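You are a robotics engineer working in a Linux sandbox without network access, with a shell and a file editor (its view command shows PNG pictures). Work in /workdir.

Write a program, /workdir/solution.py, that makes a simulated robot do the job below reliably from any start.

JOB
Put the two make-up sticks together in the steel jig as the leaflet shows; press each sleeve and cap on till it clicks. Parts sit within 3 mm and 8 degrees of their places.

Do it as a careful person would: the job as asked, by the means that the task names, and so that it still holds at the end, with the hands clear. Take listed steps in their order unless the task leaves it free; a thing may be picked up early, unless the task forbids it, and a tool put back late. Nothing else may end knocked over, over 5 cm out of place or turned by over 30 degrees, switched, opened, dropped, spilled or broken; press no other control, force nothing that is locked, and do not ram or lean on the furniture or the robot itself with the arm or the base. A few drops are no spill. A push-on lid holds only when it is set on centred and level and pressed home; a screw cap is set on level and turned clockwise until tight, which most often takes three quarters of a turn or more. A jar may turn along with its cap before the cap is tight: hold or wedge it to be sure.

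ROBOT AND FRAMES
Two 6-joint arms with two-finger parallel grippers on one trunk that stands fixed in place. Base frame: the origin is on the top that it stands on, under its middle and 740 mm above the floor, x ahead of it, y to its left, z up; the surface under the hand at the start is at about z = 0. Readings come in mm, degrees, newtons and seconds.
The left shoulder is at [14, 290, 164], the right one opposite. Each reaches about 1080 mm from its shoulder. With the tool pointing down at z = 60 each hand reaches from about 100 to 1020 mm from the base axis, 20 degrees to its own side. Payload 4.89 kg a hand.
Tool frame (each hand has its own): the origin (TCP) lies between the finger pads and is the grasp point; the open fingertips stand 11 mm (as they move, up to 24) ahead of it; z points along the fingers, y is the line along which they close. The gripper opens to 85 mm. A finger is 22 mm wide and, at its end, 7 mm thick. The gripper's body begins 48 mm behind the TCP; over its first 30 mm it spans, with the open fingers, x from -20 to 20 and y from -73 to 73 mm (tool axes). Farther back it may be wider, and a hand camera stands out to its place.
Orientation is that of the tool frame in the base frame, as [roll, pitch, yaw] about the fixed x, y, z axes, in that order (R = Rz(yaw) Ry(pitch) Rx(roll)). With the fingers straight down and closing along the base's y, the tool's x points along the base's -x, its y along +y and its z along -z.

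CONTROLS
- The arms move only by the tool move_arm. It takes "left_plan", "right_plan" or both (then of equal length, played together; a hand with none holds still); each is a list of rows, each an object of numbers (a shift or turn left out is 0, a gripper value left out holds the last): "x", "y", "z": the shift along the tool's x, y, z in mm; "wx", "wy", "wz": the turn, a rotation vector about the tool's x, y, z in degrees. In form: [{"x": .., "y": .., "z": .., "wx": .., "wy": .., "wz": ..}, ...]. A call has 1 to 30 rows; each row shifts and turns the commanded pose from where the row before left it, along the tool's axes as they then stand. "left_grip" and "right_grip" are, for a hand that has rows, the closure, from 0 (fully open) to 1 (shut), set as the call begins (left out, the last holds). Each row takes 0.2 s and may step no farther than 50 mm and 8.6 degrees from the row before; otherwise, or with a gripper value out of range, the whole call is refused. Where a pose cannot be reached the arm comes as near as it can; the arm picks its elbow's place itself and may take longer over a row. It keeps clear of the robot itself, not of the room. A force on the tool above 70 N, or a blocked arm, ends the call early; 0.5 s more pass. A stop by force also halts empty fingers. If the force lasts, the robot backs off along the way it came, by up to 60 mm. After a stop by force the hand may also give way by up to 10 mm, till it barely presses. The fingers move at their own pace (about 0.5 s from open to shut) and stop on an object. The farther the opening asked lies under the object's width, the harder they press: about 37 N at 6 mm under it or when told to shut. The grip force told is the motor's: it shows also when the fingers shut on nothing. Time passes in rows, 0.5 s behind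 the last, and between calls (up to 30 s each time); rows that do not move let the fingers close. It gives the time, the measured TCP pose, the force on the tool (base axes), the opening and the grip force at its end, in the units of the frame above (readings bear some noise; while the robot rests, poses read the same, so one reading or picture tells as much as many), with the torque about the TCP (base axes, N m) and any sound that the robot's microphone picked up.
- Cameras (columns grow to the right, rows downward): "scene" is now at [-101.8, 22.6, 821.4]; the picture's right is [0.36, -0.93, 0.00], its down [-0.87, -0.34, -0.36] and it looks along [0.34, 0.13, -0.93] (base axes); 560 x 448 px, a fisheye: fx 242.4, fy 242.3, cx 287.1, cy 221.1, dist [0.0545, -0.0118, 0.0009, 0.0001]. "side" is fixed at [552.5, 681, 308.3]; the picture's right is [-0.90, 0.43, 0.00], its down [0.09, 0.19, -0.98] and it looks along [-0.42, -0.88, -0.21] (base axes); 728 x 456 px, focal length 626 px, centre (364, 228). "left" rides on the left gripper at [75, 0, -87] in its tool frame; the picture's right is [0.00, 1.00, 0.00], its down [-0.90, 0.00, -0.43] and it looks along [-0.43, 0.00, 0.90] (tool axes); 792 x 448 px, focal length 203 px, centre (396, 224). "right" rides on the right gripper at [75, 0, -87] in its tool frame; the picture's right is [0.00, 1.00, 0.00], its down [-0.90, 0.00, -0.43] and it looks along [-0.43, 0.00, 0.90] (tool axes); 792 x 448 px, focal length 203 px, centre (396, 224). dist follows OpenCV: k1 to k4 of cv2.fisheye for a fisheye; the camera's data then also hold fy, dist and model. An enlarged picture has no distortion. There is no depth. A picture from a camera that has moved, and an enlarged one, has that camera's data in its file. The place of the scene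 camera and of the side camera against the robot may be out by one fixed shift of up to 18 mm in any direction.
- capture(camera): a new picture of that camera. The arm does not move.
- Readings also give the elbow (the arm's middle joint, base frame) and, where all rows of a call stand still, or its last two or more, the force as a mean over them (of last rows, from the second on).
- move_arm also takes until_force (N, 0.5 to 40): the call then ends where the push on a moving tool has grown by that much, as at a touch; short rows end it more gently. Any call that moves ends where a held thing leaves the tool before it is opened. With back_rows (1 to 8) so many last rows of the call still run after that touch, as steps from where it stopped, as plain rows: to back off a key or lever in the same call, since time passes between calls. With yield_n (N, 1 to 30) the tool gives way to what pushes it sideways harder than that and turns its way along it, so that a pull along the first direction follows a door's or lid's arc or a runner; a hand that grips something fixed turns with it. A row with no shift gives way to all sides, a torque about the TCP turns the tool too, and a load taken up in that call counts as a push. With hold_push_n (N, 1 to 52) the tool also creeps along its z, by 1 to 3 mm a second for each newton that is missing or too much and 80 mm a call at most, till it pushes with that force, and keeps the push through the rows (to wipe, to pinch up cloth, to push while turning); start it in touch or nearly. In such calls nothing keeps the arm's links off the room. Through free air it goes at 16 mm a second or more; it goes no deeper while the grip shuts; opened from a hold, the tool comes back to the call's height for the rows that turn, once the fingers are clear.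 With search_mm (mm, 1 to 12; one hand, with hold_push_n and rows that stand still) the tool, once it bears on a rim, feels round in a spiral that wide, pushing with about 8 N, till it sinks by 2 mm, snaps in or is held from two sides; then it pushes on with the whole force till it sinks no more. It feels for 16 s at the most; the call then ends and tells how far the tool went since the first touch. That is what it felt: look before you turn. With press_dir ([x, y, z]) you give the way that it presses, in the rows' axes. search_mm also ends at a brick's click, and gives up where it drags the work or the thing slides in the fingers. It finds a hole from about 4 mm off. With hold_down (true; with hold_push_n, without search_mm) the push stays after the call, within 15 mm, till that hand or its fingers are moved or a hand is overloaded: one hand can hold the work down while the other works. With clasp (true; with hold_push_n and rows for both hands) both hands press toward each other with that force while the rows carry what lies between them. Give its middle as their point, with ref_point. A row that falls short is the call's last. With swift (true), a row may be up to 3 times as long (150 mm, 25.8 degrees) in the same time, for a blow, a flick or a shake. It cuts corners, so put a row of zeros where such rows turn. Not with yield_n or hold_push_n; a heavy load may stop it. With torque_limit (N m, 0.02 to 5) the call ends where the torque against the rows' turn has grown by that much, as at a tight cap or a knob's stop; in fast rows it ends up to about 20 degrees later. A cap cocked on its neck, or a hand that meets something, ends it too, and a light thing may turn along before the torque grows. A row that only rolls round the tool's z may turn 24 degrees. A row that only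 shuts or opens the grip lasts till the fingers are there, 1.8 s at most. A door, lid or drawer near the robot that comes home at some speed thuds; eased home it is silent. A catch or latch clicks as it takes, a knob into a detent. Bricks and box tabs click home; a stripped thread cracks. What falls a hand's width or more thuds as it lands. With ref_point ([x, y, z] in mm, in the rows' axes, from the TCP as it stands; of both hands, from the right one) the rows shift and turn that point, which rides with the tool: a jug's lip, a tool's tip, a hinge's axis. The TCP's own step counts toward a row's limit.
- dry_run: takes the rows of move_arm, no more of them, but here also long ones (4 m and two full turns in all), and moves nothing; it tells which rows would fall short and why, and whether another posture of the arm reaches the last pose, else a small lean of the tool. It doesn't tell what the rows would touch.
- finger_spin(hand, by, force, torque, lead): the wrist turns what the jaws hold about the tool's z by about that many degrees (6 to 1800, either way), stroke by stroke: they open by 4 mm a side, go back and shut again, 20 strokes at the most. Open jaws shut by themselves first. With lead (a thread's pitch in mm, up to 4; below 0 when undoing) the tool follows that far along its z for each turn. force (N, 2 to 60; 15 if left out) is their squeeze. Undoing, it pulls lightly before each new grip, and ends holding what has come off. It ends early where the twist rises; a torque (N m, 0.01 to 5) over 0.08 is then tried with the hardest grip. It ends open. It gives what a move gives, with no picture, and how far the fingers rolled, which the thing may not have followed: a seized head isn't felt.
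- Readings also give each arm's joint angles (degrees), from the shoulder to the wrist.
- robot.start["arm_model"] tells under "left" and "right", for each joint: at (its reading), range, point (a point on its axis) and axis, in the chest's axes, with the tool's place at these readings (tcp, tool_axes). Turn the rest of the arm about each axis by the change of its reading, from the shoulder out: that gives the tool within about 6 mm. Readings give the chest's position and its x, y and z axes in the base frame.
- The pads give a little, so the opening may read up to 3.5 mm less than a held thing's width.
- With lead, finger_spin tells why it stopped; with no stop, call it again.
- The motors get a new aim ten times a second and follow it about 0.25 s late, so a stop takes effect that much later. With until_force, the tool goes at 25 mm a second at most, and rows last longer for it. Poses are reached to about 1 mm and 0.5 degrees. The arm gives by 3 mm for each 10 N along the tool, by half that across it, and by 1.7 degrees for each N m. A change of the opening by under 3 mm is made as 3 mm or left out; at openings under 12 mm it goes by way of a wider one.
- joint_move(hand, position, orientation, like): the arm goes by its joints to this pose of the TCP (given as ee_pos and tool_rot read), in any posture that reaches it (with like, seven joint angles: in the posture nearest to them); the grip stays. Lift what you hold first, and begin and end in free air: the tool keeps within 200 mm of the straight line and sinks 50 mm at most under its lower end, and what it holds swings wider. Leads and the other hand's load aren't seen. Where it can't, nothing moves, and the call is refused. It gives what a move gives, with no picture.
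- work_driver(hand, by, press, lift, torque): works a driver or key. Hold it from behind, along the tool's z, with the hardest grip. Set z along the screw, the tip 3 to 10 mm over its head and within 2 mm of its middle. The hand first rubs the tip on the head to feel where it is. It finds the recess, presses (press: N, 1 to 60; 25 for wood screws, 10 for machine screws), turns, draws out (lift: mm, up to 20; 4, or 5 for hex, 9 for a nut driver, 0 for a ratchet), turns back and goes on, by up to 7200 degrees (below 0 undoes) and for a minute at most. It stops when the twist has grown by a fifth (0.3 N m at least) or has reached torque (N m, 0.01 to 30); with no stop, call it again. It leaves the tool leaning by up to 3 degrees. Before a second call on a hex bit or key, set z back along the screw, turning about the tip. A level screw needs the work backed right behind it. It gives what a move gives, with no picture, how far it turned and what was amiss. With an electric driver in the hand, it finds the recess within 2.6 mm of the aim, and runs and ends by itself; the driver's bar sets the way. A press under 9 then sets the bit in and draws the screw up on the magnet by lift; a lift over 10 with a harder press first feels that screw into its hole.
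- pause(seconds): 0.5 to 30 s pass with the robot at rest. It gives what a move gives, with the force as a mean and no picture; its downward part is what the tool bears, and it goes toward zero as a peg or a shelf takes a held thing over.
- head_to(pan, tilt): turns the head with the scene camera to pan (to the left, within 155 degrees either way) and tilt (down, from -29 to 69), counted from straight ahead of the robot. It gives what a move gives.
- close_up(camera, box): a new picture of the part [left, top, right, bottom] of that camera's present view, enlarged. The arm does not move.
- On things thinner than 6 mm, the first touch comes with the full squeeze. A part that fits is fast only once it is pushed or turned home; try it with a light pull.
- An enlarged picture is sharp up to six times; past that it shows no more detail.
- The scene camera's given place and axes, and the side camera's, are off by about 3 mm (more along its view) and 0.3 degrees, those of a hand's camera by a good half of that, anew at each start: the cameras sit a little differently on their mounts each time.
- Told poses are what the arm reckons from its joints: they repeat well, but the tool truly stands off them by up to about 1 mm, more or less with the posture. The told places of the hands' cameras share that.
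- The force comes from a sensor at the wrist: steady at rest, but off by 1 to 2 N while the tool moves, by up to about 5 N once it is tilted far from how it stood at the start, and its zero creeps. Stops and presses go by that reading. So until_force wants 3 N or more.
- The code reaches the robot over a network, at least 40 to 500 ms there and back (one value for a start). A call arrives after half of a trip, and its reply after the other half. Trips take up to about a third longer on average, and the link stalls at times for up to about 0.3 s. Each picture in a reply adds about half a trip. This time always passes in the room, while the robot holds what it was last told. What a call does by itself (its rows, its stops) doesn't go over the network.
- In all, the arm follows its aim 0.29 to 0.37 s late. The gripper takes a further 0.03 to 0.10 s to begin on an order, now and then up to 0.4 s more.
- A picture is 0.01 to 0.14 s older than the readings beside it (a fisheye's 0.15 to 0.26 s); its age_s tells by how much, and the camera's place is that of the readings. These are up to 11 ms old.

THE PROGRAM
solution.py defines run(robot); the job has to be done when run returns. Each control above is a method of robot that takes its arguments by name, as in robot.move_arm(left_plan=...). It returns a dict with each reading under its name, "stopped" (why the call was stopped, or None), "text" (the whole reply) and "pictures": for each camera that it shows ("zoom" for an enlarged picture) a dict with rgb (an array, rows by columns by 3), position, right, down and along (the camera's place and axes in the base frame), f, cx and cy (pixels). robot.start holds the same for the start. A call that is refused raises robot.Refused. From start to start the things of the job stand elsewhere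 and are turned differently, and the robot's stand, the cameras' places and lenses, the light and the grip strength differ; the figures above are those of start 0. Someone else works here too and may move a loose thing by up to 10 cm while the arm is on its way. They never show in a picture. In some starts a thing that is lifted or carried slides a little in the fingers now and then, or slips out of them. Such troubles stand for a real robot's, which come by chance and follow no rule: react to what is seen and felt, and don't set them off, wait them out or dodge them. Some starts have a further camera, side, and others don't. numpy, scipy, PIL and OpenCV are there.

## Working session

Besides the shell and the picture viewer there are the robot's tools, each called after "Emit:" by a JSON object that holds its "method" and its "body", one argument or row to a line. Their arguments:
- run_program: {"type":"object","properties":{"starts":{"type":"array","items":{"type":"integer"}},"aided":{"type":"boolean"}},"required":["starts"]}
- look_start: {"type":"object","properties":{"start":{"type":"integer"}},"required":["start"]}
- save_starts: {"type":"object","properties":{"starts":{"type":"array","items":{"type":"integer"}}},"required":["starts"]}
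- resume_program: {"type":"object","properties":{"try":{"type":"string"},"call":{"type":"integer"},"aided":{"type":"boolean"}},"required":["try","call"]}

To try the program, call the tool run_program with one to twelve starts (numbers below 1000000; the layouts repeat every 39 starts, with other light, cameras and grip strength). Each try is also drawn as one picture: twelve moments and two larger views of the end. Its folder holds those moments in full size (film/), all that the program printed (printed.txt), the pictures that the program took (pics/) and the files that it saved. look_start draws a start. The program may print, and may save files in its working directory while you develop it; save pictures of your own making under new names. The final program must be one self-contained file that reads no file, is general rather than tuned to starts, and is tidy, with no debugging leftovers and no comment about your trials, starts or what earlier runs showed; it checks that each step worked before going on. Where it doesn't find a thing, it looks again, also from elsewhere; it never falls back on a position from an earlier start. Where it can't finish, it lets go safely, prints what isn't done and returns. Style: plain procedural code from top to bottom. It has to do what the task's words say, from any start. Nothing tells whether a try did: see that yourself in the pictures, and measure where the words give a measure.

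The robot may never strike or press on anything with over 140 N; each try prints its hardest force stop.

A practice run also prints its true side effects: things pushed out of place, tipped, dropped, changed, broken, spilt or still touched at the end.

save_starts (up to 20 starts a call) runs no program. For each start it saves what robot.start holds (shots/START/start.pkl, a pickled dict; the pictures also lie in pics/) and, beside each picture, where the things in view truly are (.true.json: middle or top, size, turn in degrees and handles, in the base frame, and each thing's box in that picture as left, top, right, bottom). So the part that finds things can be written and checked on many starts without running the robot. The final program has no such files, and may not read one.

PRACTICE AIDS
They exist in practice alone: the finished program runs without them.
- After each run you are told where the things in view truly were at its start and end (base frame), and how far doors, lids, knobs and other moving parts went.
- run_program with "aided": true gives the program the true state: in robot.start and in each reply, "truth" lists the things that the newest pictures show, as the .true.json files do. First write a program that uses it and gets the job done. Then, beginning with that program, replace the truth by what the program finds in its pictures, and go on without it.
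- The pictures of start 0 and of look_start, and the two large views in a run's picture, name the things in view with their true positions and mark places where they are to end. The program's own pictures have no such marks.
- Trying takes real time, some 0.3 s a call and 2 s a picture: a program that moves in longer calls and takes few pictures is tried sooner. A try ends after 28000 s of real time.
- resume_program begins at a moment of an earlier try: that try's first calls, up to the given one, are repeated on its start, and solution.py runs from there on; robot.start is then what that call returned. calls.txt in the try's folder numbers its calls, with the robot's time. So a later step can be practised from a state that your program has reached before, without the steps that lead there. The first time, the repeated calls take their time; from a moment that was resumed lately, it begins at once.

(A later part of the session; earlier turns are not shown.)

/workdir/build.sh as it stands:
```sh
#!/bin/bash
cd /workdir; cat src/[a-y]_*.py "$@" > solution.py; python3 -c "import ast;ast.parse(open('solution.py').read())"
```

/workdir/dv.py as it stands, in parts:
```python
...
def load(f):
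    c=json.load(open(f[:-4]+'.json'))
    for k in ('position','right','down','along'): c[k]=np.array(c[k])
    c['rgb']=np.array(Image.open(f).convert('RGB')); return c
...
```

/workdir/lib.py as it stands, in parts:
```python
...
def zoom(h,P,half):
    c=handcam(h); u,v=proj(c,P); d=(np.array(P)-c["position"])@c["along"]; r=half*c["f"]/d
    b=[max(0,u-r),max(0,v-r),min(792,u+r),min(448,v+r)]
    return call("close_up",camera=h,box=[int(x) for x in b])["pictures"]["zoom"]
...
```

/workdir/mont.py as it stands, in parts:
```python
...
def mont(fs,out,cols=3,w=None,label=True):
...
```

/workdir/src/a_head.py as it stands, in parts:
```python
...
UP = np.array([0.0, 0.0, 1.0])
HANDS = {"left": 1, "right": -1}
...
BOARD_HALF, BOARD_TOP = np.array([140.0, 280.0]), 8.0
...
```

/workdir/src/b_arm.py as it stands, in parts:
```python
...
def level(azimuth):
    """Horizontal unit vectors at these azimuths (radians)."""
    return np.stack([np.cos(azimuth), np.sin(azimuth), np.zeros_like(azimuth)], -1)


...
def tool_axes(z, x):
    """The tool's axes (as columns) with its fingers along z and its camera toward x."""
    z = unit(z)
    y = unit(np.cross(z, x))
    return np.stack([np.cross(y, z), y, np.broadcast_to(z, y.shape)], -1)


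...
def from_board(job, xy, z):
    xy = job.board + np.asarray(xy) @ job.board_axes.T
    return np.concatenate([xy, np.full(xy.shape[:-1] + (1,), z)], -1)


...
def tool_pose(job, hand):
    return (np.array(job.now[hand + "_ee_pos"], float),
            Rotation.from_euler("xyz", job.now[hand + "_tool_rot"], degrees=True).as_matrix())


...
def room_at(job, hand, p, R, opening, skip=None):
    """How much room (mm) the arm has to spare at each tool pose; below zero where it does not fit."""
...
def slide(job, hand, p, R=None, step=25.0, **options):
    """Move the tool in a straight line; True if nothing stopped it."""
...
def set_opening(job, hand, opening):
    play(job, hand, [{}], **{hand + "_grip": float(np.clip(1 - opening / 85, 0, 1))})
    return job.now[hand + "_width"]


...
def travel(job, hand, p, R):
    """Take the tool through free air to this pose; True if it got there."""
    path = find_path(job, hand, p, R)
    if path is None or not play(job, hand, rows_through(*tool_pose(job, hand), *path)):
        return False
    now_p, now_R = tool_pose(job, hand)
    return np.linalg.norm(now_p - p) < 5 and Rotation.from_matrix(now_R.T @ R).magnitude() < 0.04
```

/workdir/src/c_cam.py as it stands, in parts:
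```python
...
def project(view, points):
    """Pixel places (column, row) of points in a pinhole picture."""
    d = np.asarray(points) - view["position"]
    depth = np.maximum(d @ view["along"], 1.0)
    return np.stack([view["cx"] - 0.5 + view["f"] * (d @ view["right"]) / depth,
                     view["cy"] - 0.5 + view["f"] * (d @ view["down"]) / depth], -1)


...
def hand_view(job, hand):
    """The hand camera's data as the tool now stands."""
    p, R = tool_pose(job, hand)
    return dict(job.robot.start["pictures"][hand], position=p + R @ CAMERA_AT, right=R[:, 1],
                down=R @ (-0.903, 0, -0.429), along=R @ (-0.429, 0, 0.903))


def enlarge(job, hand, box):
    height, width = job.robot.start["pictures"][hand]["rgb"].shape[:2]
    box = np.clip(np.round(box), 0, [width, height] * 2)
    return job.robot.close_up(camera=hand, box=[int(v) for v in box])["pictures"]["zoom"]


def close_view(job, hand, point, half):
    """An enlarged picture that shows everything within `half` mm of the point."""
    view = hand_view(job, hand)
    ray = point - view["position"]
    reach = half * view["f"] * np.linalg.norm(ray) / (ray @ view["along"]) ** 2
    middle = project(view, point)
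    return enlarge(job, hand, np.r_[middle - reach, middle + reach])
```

View /tmp/a.png

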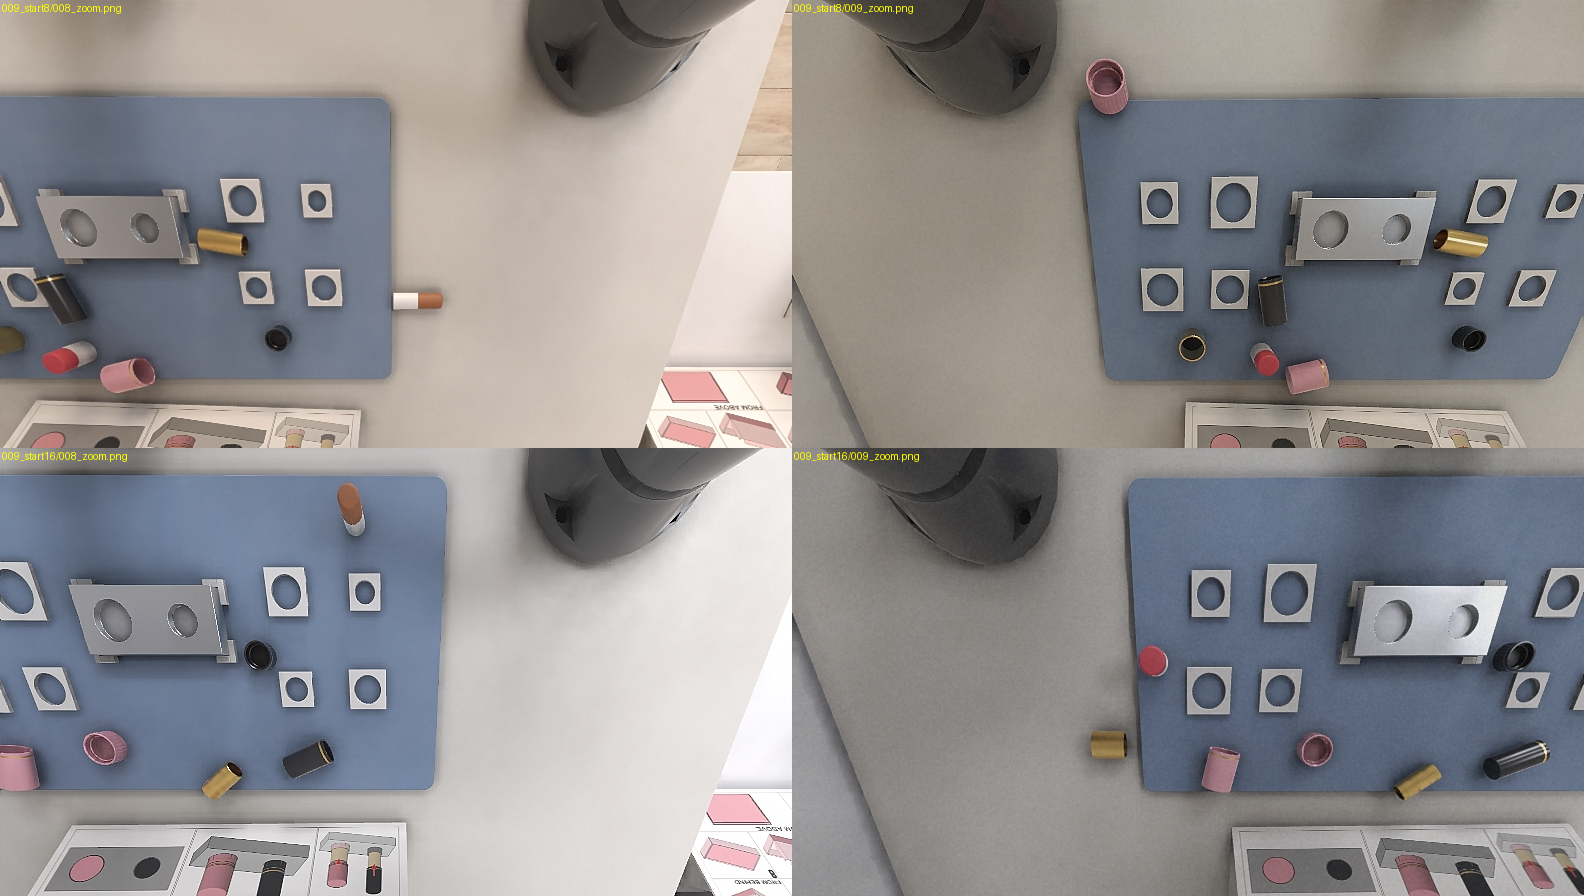

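View /tmp/b.png

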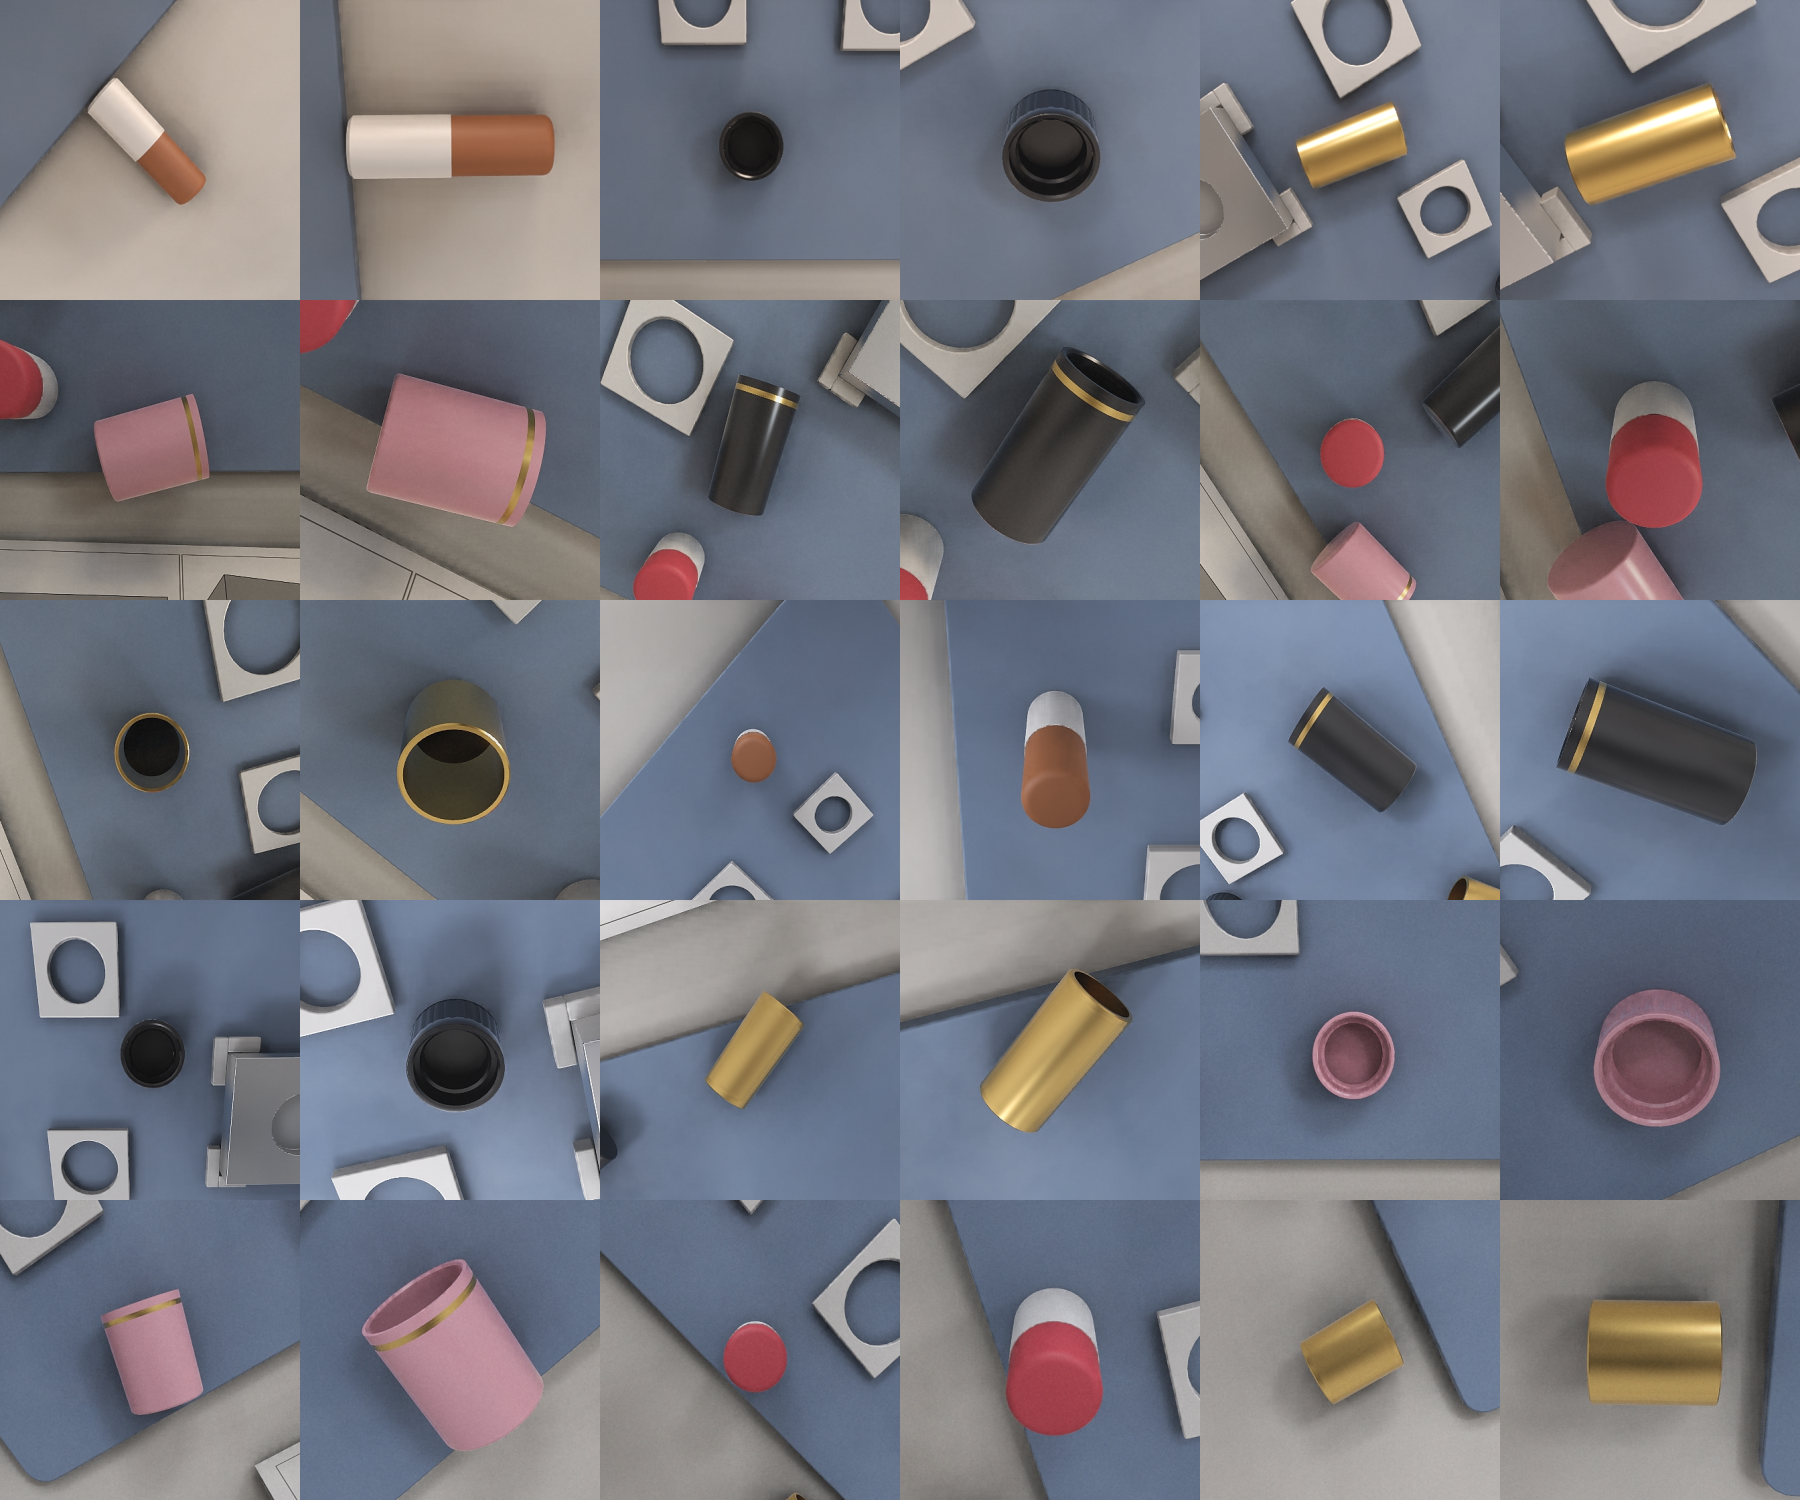

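```bash
cd /workdir; python3 - <<'E'
from dv import *; from mont import mont; import glob
ims=[]
for s in (8,16,3):
    L=json.load(open(f'runs/009_start{s}/log.json'))['log']
    for f,l in zip(sorted(glob.glob(f'runs/009_start{s}/pics/*zoom.png')),L):
        if 'sleeve' in l[0] and l[1]==1: ims.append(cv2.resize(load(f)['rgb'][74:374,246:546],(600,600),interpolation=cv2.INTER_CUBIC))
ims[1]=cv2.resize(load('runs/004_start0/pics/008_zoom.png')['rgb'][220:420,190:390],(600,600),interpolation=cv2.INTER_CUBIC)
ims[5]=cv2.resize(load('runs/004_start0/pics/010_zoom.png')['rgb'][120:320,190:390],(600,600),interpolation=cv2.INTER_CUBIC)
mont(ims,'/tmp/b.png',3)
E
```

```text
(no output)
```

View /tmp/b.png

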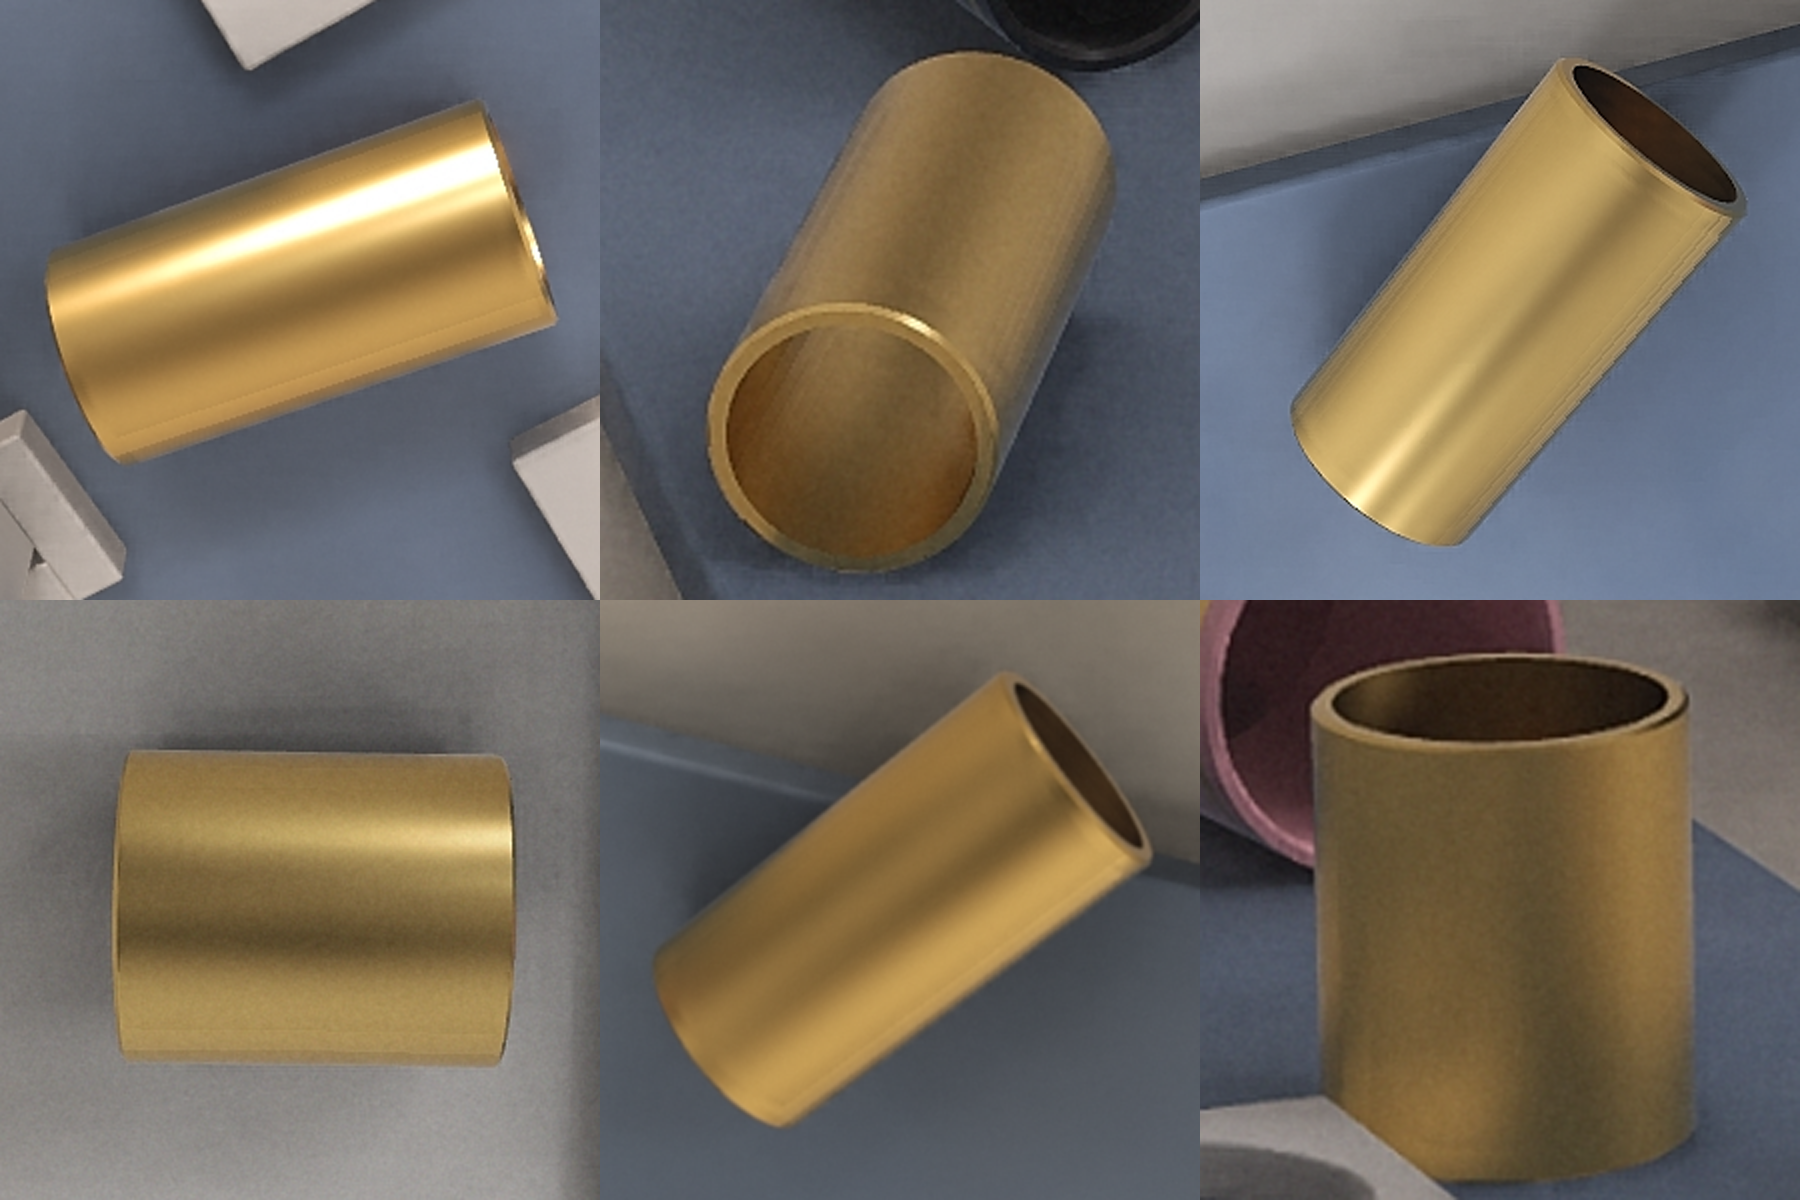

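```bash
cd /workdir
cat >> src/b_arm.py <<'E'


def park(job, hand):
    """Raise the hand to where it is out of the other's way and overlooks the table."""
    p, R = np.array([380.0, 236.0 * HANDS[hand], 600.0]), tool_axes(-UP, [-1.0, 0.0, 0.0])
    return np.linalg.norm(tool_pose(job, hand)[0] - p) < 5 or travel(job, hand, p, R)
E
cat >> src/c_cam.py <<'E'


def table_view(job, hand):
    """An enlarged picture of this hand's half of the table."""
    near = 35 - job.board[0]
    corners = [from_board(job, (x, HANDS[hand] * y), z)
               for x in (near, BOARD_HALF[0] + 25) for y in (-130, 470) for z in (0, 56)]
    pixels = project(hand_view(job, hand), corners)
    return enlarge(job, hand, np.r_[pixels.min(0), pixels.max(0)])
E
cat > dev_collect.py <<'E'

import json
def run(robot):
    st=robot.start
    job=Record(robot=robot,now=st,heard=[],poses={},held=None,board=np.array([316.,-105]),board_axes=np.eye(2),
      shoulder={h:np.array(st["chest position"])+st["arm_model"][h]["point"][0] for h in HANDS})
    T={t["name"]:t for t in st["truth"]}
    for h in HANDS:
        p,R=tool_pose(job,h); slide(job,h,np.r_[p[:2],400.],step=40)
    for h in HANDS:
        if not park(job,h): print("park failed",h)
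    log=[]
    for h in HANDS:
        r=robot.capture(camera=h); T.update({t["name"]:t for t in r["truth"]})
    job.board=np.array(T["blue work board"]["centre"][:2])
    for h in HANDS:
        table_view(job,h); log.append(("survey",h))
    rng=np.random.default_rng(int(abs(st["left_ee_pos"][0]*10)))
    names=[n for n in T if any(k in n for k in("base","refill","sleeve","cap"))]
    names.sort(key=lambda n:-T[n]["centre"][1])
    cur="left"
    for n in names:
        c=np.array(T[n]["centre"])
        lying=T[n]["tilt"]>60
        for h in (("left","right") if c[1]>0 else ("right","left")):
            az=rng.uniform(0,7,200); sl=np.radians(rng.choice([30,45],200) if lying else np.zeros(200))
            z=-np.cos(sl)[:,None]*UP+np.sin(sl)[:,None]*level(az)
            R=tool_axes(z,level(az)); P=c-z*(75 if lying else 85)
            ok=np.flatnonzero(room_at(job,h,P,R,50)>3)
            if len(ok): break
        else: print("no look",n); continue
        if h!=cur: park(job,cur); cur=h
        i=ok[0]
        set_opening(job,h,50)
        if not travel(job,h,P[i],R[i]): print("travel failed",n,job.now["stopped"],tool_pose(job,h)[0],P[i]); continue
        close_view(job,h,c,50); log.append((n,1,h,job.now[h+"_ee_pos"],job.now[h+"_tool_rot"]))
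    json.dump(dict(log=log,T=T),open("log.json","w"))
E
./build.sh dev_collect.py
```

```text
(no output)
```

Emit:
{"method": "run_program", "body": {
  "starts": [2,4,12,14,19,21,22,27,30,36],
  "aided": true
}}

```text
start 2: the program crashed; ended at 9 s after 6 calls; force stops 0; side effects: none; picture: runs/010_start2/film.png
truly, at the start (base frame, mm): black twist base middle [240.0, 262.0, 18.0], turned -52.0 degrees; foundation refill middle [314.0, 131.0, 36.0], turned -176.0 degrees; pink twist base middle [365.0, -102.0, 18.0], turned -124.0 degrees; blush refill middle [93.0, -81.0, 12.0], turned 91.0 degrees; slim gold sleeve middle [259.0, 205.0, 19.0], turned 106.0 degrees; black stick cap middle [392.0, 74.0, 21.0], turned -179.0 degrees; wide gold sleeve middle [256.0, -220.0, 26.0], turned -170.0 degrees; pink stick cap middle [249.0, -157.0, 25.0], turned 155.0 degrees; stick leaflet middle [543.0, 47.0, 133.0], turned -89.0 degrees
truly, at the end (base frame, mm): black twist base middle [240.0, 262.0, 18.0], turned -52.0 degrees; foundation refill middle [314.0, 131.0, 36.0], turned -176.0 degrees; pink twist base middle [365.0, -102.0, 18.0], turned -124.0 degrees; blush refill middle [93.0, -81.0, 12.0], turned 91.0 degrees; slim gold sleeve middle [259.0, 205.0, 19.0], turned 106.0 degrees; black stick cap middle [392.0, 74.0, 21.0], turned -179.0 degrees; wide gold sleeve middle [256.0, -220.0, 26.0], turned -170.0 degrees; pink stick cap middle [249.0, -157.0, 25.0], turned 155.0 degrees
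Traceback (most recent call last):
  File "solution.py", line 423, in run
    job.board=np.array(T["blue work board"]["centre"][:2])
                       ~^^^^^^^^^^^^^^^^^^^
KeyError: 'blue work board'

start 4: the program ran to its end; ended at 61 s after 35 calls; force stops 0; side effects: none; picture: runs/010_start4/film.png
truly, at the start (base frame, mm): black twist base middle [222.0, 240.0, 10.0], turned 150.0 degrees; foundation refill middle [368.0, -36.0, 36.0], turned -72.0 degrees; pink twist base middle [395.0, -325.0, 18.0], turned 10.0 degrees; blush refill middle [345.0, -367.0, 32.0], turned -118.0 degrees; slim gold sleeve middle [344.0, 237.0, 11.0], turned -71.0 degrees; black stick cap middle [157.0, 95.0, 17.0], turned -152.0 degrees; wide gold sleeve middle [208.0, -1.0, 26.0], turned -70.0 degrees; pink stick cap middle [397.0, -430.0, 17.0], turned 75.0 degrees; stick leaflet middle [574.0, -121.0, 133.0], turned -92.0 degrees; blue work board middle [316.0, -105.0, 7.0], turned -90.0 degrees; steel jig middle [286.0, -105.0, 18.0], turned -90.0 degrees
truly, at the end (base frame, mm): black twist base middle [222.0, 240.0, 10.0], turned 150.0 degrees; foundation refill middle [368.0, -36.0, 36.0], turned -72.0 degrees; pink twist base middle [395.0, -325.0, 18.0], turned 10.0 degrees; blush refill middle [345.0, -367.0, 32.0], turned -118.0 degrees; slim gold sleeve middle [344.0, 237.0, 11.0], turned -71.0 degrees; black stick cap middle [157.0, 95.0, 17.0], turned -152.0 degrees; wide gold sleeve middle [208.0, -1.0, 26.0], turned -70.0 degrees; pink stick cap middle [397.0, -430.0, 17.0], turned 75.0 degrees; blue work board middle [316.0, -105.0, 7.0], turned -90.0 degrees; steel jig middle [286.0, -105.0, 18.0], turned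 -90.0 degrees; stick leaflet middle [574.0, -121.0, 133.0], turned -92.0 degrees

start 12: the program ran to its end; ended at 74 s after 34 calls; force stops 0; side effects: none; picture: runs/010_start12/film.png
truly, at the start (base frame, mm): black twist base middle [360.0, 332.0, 15.0], turned 165.0 degrees; foundation refill middle [287.0, 316.0, 36.0], turned 111.0 degrees; pink twist base middle [386.0, -225.0, 18.0], turned -152.0 degrees; blush refill middle [144.0, -202.0, 12.0], turned -89.0 degrees; slim gold sleeve middle [444.0, 231.0, 19.0], turned -175.0 degrees; black stick cap middle [371.0, 221.0, 21.0], turned -178.0 degrees; wide gold sleeve middle [437.0, 165.0, 26.0], turned 75.0 degrees; pink stick cap middle [414.0, -41.0, 25.0], turned 150.0 degrees; stick leaflet middle [577.0, 11.0, 133.0], turned -91.0 degrees; blue work board middle [316.0, 45.0, 7.0], turned -90.0 degrees; steel jig middle [286.0, 45.0, 18.0], turned -90.0 degrees
truly, at the end (base frame, mm): black twist base middle [360.0, 332.0, 15.0], turned 165.0 degrees; foundation refill middle [287.0, 316.0, 36.0], turned 111.0 degrees; pink twist base middle [386.0, -225.0, 18.0], turned -152.0 degrees; blush refill middle [144.0, -202.0, 12.0], turned -89.0 degrees; slim gold sleeve middle [444.0, 231.0, 19.0], turned -175.0 degrees; black stick cap middle [371.0, 221.0, 21.0], turned -178.0 degrees; wide gold sleeve middle [437.0, 165.0, 26.0], turned 75.0 degrees; pink stick cap middle [414.0, -41.0, 25.0], turned 150.0 degrees; blue work board middle [316.0, 45.0, 7.0], turned -90.0 degrees; stick leaflet middle [577.0, 11.0, 133.0], turned -91.0 degrees; steel jig middle [286.0, 45.0, 18.0], turned -90.0 degrees

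start 14: the program crashed; ended at 11 s after 6 calls; force stops 0; side effects: none; picture: runs/010_start14/film.png
truly, at the start (base frame, mm): black twist base middle [444.0, -106.0, 18.0], turned 89.0 degrees; foundation refill middle [181.0, 240.0, 36.0], turned -95.0 degrees; pink twist base middle [233.0, -290.0, 17.0], turned -84.0 degrees; blush refill middle [381.0, -261.0, 32.0], turned 142.0 degrees; slim gold sleeve middle [407.0, 253.0, 19.0], turned 105.0 degrees; black stick cap middle [357.0, 95.0, 21.0], turned -77.0 degrees; wide gold sleeve middle [207.0, 52.0, 26.0], turned 18.0 degrees; pink stick cap middle [196.0, -196.0, 25.0], turned -65.0 degrees; stick leaflet middle [595.0, 31.0, 133.0], turned -86.0 degrees
truly, at the end (base frame, mm): black twist base middle [444.0, -106.0, 18.0], turned 89.0 degrees; foundation refill middle [181.0, 240.0, 36.0], turned -95.0 degrees; pink twist base middle [233.0, -290.0, 17.0], turned -84.0 degrees; blush refill middle [381.0, -261.0, 32.0], turned 142.0 degrees; slim gold sleeve middle [407.0, 253.0, 19.0], turned 105.0 degrees; black stick cap middle [357.0, 95.0, 21.0], turned -77.0 degrees; wide gold sleeve middle [207.0, 52.0, 26.0], turned 18.0 degrees; pink stick cap middle [196.0, -196.0, 25.0], turned -65.0 degrees
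Traceback (most recent call last):
  File "solution.py", line 423, in run
    job.board=np.array(T["blue work board"]["centre"][:2])
                       ~^^^^^^^^^^^^^^^^^^^
KeyError: 'blue work board'

start 19: the program crashed; ended at 9 s after 6 calls; force stops 0; side effects: none; picture: runs/010_start19/film.png
truly, at the start (base frame, mm): black twist base middle [243.0, 324.0, 18.0], turned -61.0 degrees; foundation refill middle [342.0, -24.0, 36.0], turned -138.0 degrees; pink twist base middle [272.0, -240.0, 17.0], turned 163.0 degrees; blush refill middle [124.0, 26.0, 32.0], turned 139.0 degrees; slim gold sleeve middle [303.0, 310.0, 19.0], turned 169.0 degrees; black stick cap middle [302.0, 241.0, 21.0], turned 159.0 degrees; wide gold sleeve middle [282.0, 170.0, 26.0], turned 104.0 degrees; pink stick cap middle [84.0, -118.0, 25.0], turned 161.0 degrees; stick leaflet middle [477.0, 12.0, 133.0], turned -88.0 degrees
truly, at the end (base frame, mm): black twist base middle [243.0, 324.0, 18.0], turned -61.0 degrees; foundation refill middle [342.0, -24.0, 36.0], turned -138.0 degrees; pink twist base middle [272.0, -240.0, 17.0], turned 163.0 degrees; blush refill middle [124.0, 26.0, 32.0], turned 139.0 degrees; slim gold sleeve middle [303.0, 310.0, 19.0], turned 169.0 degrees; black stick cap middle [302.0, 241.0, 21.0], turned 159.0 degrees; wide gold sleeve middle [282.0, 170.0, 26.0], turned 104.0 degrees; pink stick cap middle [84.0, -118.0, 25.0], turned 161.0 degrees
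Traceback (most recent call last):
  File "solution.py", line 423, in run
    job.board=np.array(T["blue work board"]["centre"][:2])
                       ~^^^^^^^^^^^^^^^^^^^
KeyError: 'blue work board'

start 21: the program ran to its end; ended at 61 s after 33 calls; force stops 0; side effects: none; picture: runs/010_start21/film.png
truly, at the start (base frame, mm): black twist base middle [434.0, 326.0, 18.0], turned 77.0 degrees; foundation refill middle [140.0, 324.0, 9.0], turned 91.0 degrees; pink twist base middle [267.0, -174.0, 18.0], turned -8.0 degrees; blush refill middle [406.0, -181.0, 32.0], turned -30.0 degrees; slim gold sleeve middle [426.0, 187.0, 19.0], turned 131.0 degrees; black stick cap middle [214.0, 351.0, 21.0], turned 166.0 degrees; wide gold sleeve middle [415.0, -7.0, 26.0], turned -21.0 degrees; pink stick cap middle [205.0, 16.0, 25.0], turned -72.0 degrees; stick leaflet middle [579.0, 136.0, 133.0], turned -90.0 degrees; blue work board middle [316.0, 95.0, 7.0], turned -90.0 degrees; steel jig middle [286.0, 95.0, 18.0], turned -90.0 degrees
truly, at the end (base frame, mm): black twist base middle [434.0, 326.0, 18.0], turned 77.0 degrees; foundation refill middle [140.0, 324.0, 9.0], turned 91.0 degrees; pink twist base middle [267.0, -174.0, 18.0], turned -8.0 degrees; blush refill middle [406.0, -181.0, 32.0], turned -30.0 degrees; slim gold sleeve middle [426.0, 187.0, 19.0], turned 131.0 degrees; black stick cap middle [214.0, 351.0, 21.0], turned 166.0 degrees; wide gold sleeve middle [415.0, -7.0, 26.0], turned -21.0 degrees; pink stick cap middle [205.0, 16.0, 25.0], turned -72.0 degrees; blue work board middle [316.0, 95.0, 7.0], turned -90.0 degrees; steel jig middle [286.0, 95.0, 18.0], turned -90.0 degrees; stick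 leaflet middle [579.0, 136.0, 133.0], turned -90.0 degrees

start 22: the program crashed; ended at 7 s after 6 calls; force stops 0; side effects: none; picture: runs/010_start22/film.png
truly, at the start (base frame, mm): black twist base middle [315.0, 40.0, 18.0], turned 29.0 degrees; foundation refill middle [317.0, 196.0, 36.0], turned -4.0 degrees; pink twist base middle [325.0, -220.0, 18.0], turned 172.0 degrees; blush refill middle [197.0, -329.0, 32.0], turned 143.0 degrees; slim gold sleeve middle [194.0, 239.0, 16.0], turned 63.0 degrees; black stick cap middle [154.0, 56.0, 21.0], turned -131.0 degrees; wide gold sleeve middle [391.0, -139.0, 26.0], turned 37.0 degrees; pink stick cap middle [173.0, -114.0, 25.0], turned 166.0 degrees; stick leaflet middle [545.0, -102.0, 133.0], turned -89.0 degrees
truly, at the end (base frame, mm): black twist base middle [315.0, 40.0, 18.0], turned 29.0 degrees; foundation refill middle [317.0, 196.0, 36.0], turned -4.0 degrees; pink twist base middle [325.0, -220.0, 18.0], turned 172.0 degrees; blush refill middle [197.0, -329.0, 32.0], turned 143.0 degrees; slim gold sleeve middle [194.0, 239.0, 16.0], turned 63.0 degrees; black stick cap middle [154.0, 56.0, 21.0], turned -131.0 degrees; wide gold sleeve middle [391.0, -139.0, 26.0], turned 37.0 degrees; pink stick cap middle [173.0, -114.0, 25.0], turned 166.0 degrees
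Traceback (most recent call last):
  File "solution.py", line 423, in run
    job.board=np.array(T["blue work board"]["centre"][:2])
                       ~^^^^^^^^^^^^^^^^^^^
KeyError: 'blue work board'

start 27: the program crashed; ended at 10 s after 6 calls; force stops 0; side effects: none; picture: runs/010_start27/film.png
truly, at the start (base frame, mm): black twist base middle [159.0, 229.0, 18.0], turned 174.0 degrees; foundation refill middle [335.0, 305.0, 9.0], turned -4.0 degrees; pink twist base middle [316.0, -277.0, 18.0], turned -110.0 degrees; blush refill middle [381.0, -222.0, 32.0], turned -76.0 degrees; slim gold sleeve middle [345.0, 124.0, 19.0], turned 139.0 degrees; black stick cap middle [90.0, 213.0, 13.0], turned -165.0 degrees; wide gold sleeve middle [177.0, -270.0, 26.0], turned -101.0 degrees; pink stick cap middle [336.0, -137.0, 25.0], turned -19.0 degrees; stick leaflet middle [534.0, 11.0, 133.0], turned -86.0 degrees
truly, at the end (base frame, mm): black twist base middle [159.0, 229.0, 18.0], turned 174.0 degrees; foundation refill middle [335.0, 305.0, 9.0], turned -4.0 degrees; pink twist base middle [316.0, -277.0, 18.0], turned -110.0 degrees; blush refill middle [381.0, -222.0, 32.0], turned -76.0 degrees; slim gold sleeve middle [345.0, 124.0, 19.0], turned 139.0 degrees; black stick cap middle [90.0, 213.0, 13.0], turned -165.0 degrees; wide gold sleeve middle [177.0, -270.0, 26.0], turned -101.0 degrees; pink stick cap middle [336.0, -137.0, 25.0], turned -19.0 degrees
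Traceback (most recent call last):
  File "solution.py", line 423, in run
    job.board=np.array(T["blue work board"]["centre"][:2])
                       ~^^^^^^^^^^^^^^^^^^^
KeyError: 'blue work board'

start 30: the program crashed; ended at 8 s after 6 calls; force stops 0; side effects: none; picture: runs/010_start30/film.png
truly, at the start (base frame, mm): black twist base middle [63.0, -170.0, 10.0], turned 71.0 degrees; foundation refill middle [222.0, 200.0, 36.0], turned 82.0 degrees; pink twist base middle [382.0, 15.0, 18.0], turned 9.0 degrees; blush refill middle [264.0, -325.0, 32.0], turned 157.0 degrees; slim gold sleeve middle [307.0, 191.0, 19.0], turned 112.0 degrees; black stick cap middle [393.0, -47.0, 21.0], turned -162.0 degrees; wide gold sleeve middle [379.0, 104.0, 26.0], turned 81.0 degrees; pink stick cap middle [359.0, -298.0, 25.0], turned 122.0 degrees; stick leaflet middle [528.0, -55.0, 133.0], turned -90.0 degrees
truly, at the end (base frame, mm): black twist base middle [63.0, -170.0, 10.0], turned 71.0 degrees; foundation refill middle [222.0, 200.0, 36.0], turned 82.0 degrees; pink twist base middle [382.0, 15.0, 18.0], turned 9.0 degrees; blush refill middle [264.0, -325.0, 32.0], turned 157.0 degrees; slim gold sleeve middle [307.0, 191.0, 19.0], turned 112.0 degrees; black stick cap middle [393.0, -47.0, 21.0], turned -162.0 degrees; wide gold sleeve middle [379.0, 104.0, 26.0], turned 81.0 degrees; pink stick cap middle [359.0, -298.0, 25.0], turned 122.0 degrees
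Traceback (most recent call last):
  File "solution.py", line 423, in run
    job.board=np.array(T["blue work board"]["centre"][:2])
                       ~^^^^^^^^^^^^^^^^^^^
KeyError: 'blue work board'

start 36: the program ran to its end; ended at 60 s after 31 calls; force stops 0; side effects: none; picture: runs/010_start36/film.png
truly, at the start (base frame, mm): black twist base middle [165.0, 70.0, 14.0], turned -2.0 degrees; foundation refill middle [211.0, 84.0, 36.0], turned 75.0 degrees; pink twist base middle [207.0, -144.0, 18.0], turned 62.0 degrees; blush refill middle [145.0, -215.0, 12.0], turned 90.0 degrees; slim gold sleeve middle [404.0, -37.0, 19.0], turned -150.0 degrees; black stick cap middle [385.0, 29.0, 21.0], turned 123.0 degrees; wide gold sleeve middle [203.0, -357.0, 26.0], turned 155.0 degrees; pink stick cap middle [391.0, -186.0, 25.0], turned -153.0 degrees; stick leaflet middle [585.0, -125.0, 133.0], turned -92.0 degrees; blue work board middle [316.0, -105.0, 7.0], turned -90.0 degrees; steel jig middle [286.0, -105.0, 18.0], turned -90.0 degrees
truly, at the end (base frame, mm): black twist base middle [165.0, 70.0, 14.0], turned -2.0 degrees; foundation refill middle [211.0, 84.0, 36.0], turned 75.0 degrees; pink twist base middle [207.0, -144.0, 18.0], turned 62.0 degrees; blush refill middle [145.0, -215.0, 12.0], turned 90.0 degrees; slim gold sleeve middle [404.0, -37.0, 19.0], turned -150.0 degrees; black stick cap middle [385.0, 29.0, 21.0], turned 123.0 degrees; wide gold sleeve middle [203.0, -357.0, 26.0], turned 155.0 degrees; pink stick cap middle [391.0, -186.0, 25.0], turned -153.0 degrees; steel jig middle [286.0, -105.0, 18.0], turned -90.0 degrees; blue work board middle [316.0, -105.0, 7.0], turned -90.0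 degrees; stick leaflet middle [585.0, -125.0, 133.0], turned -92.0 degrees
no look wide gold sleeve
```

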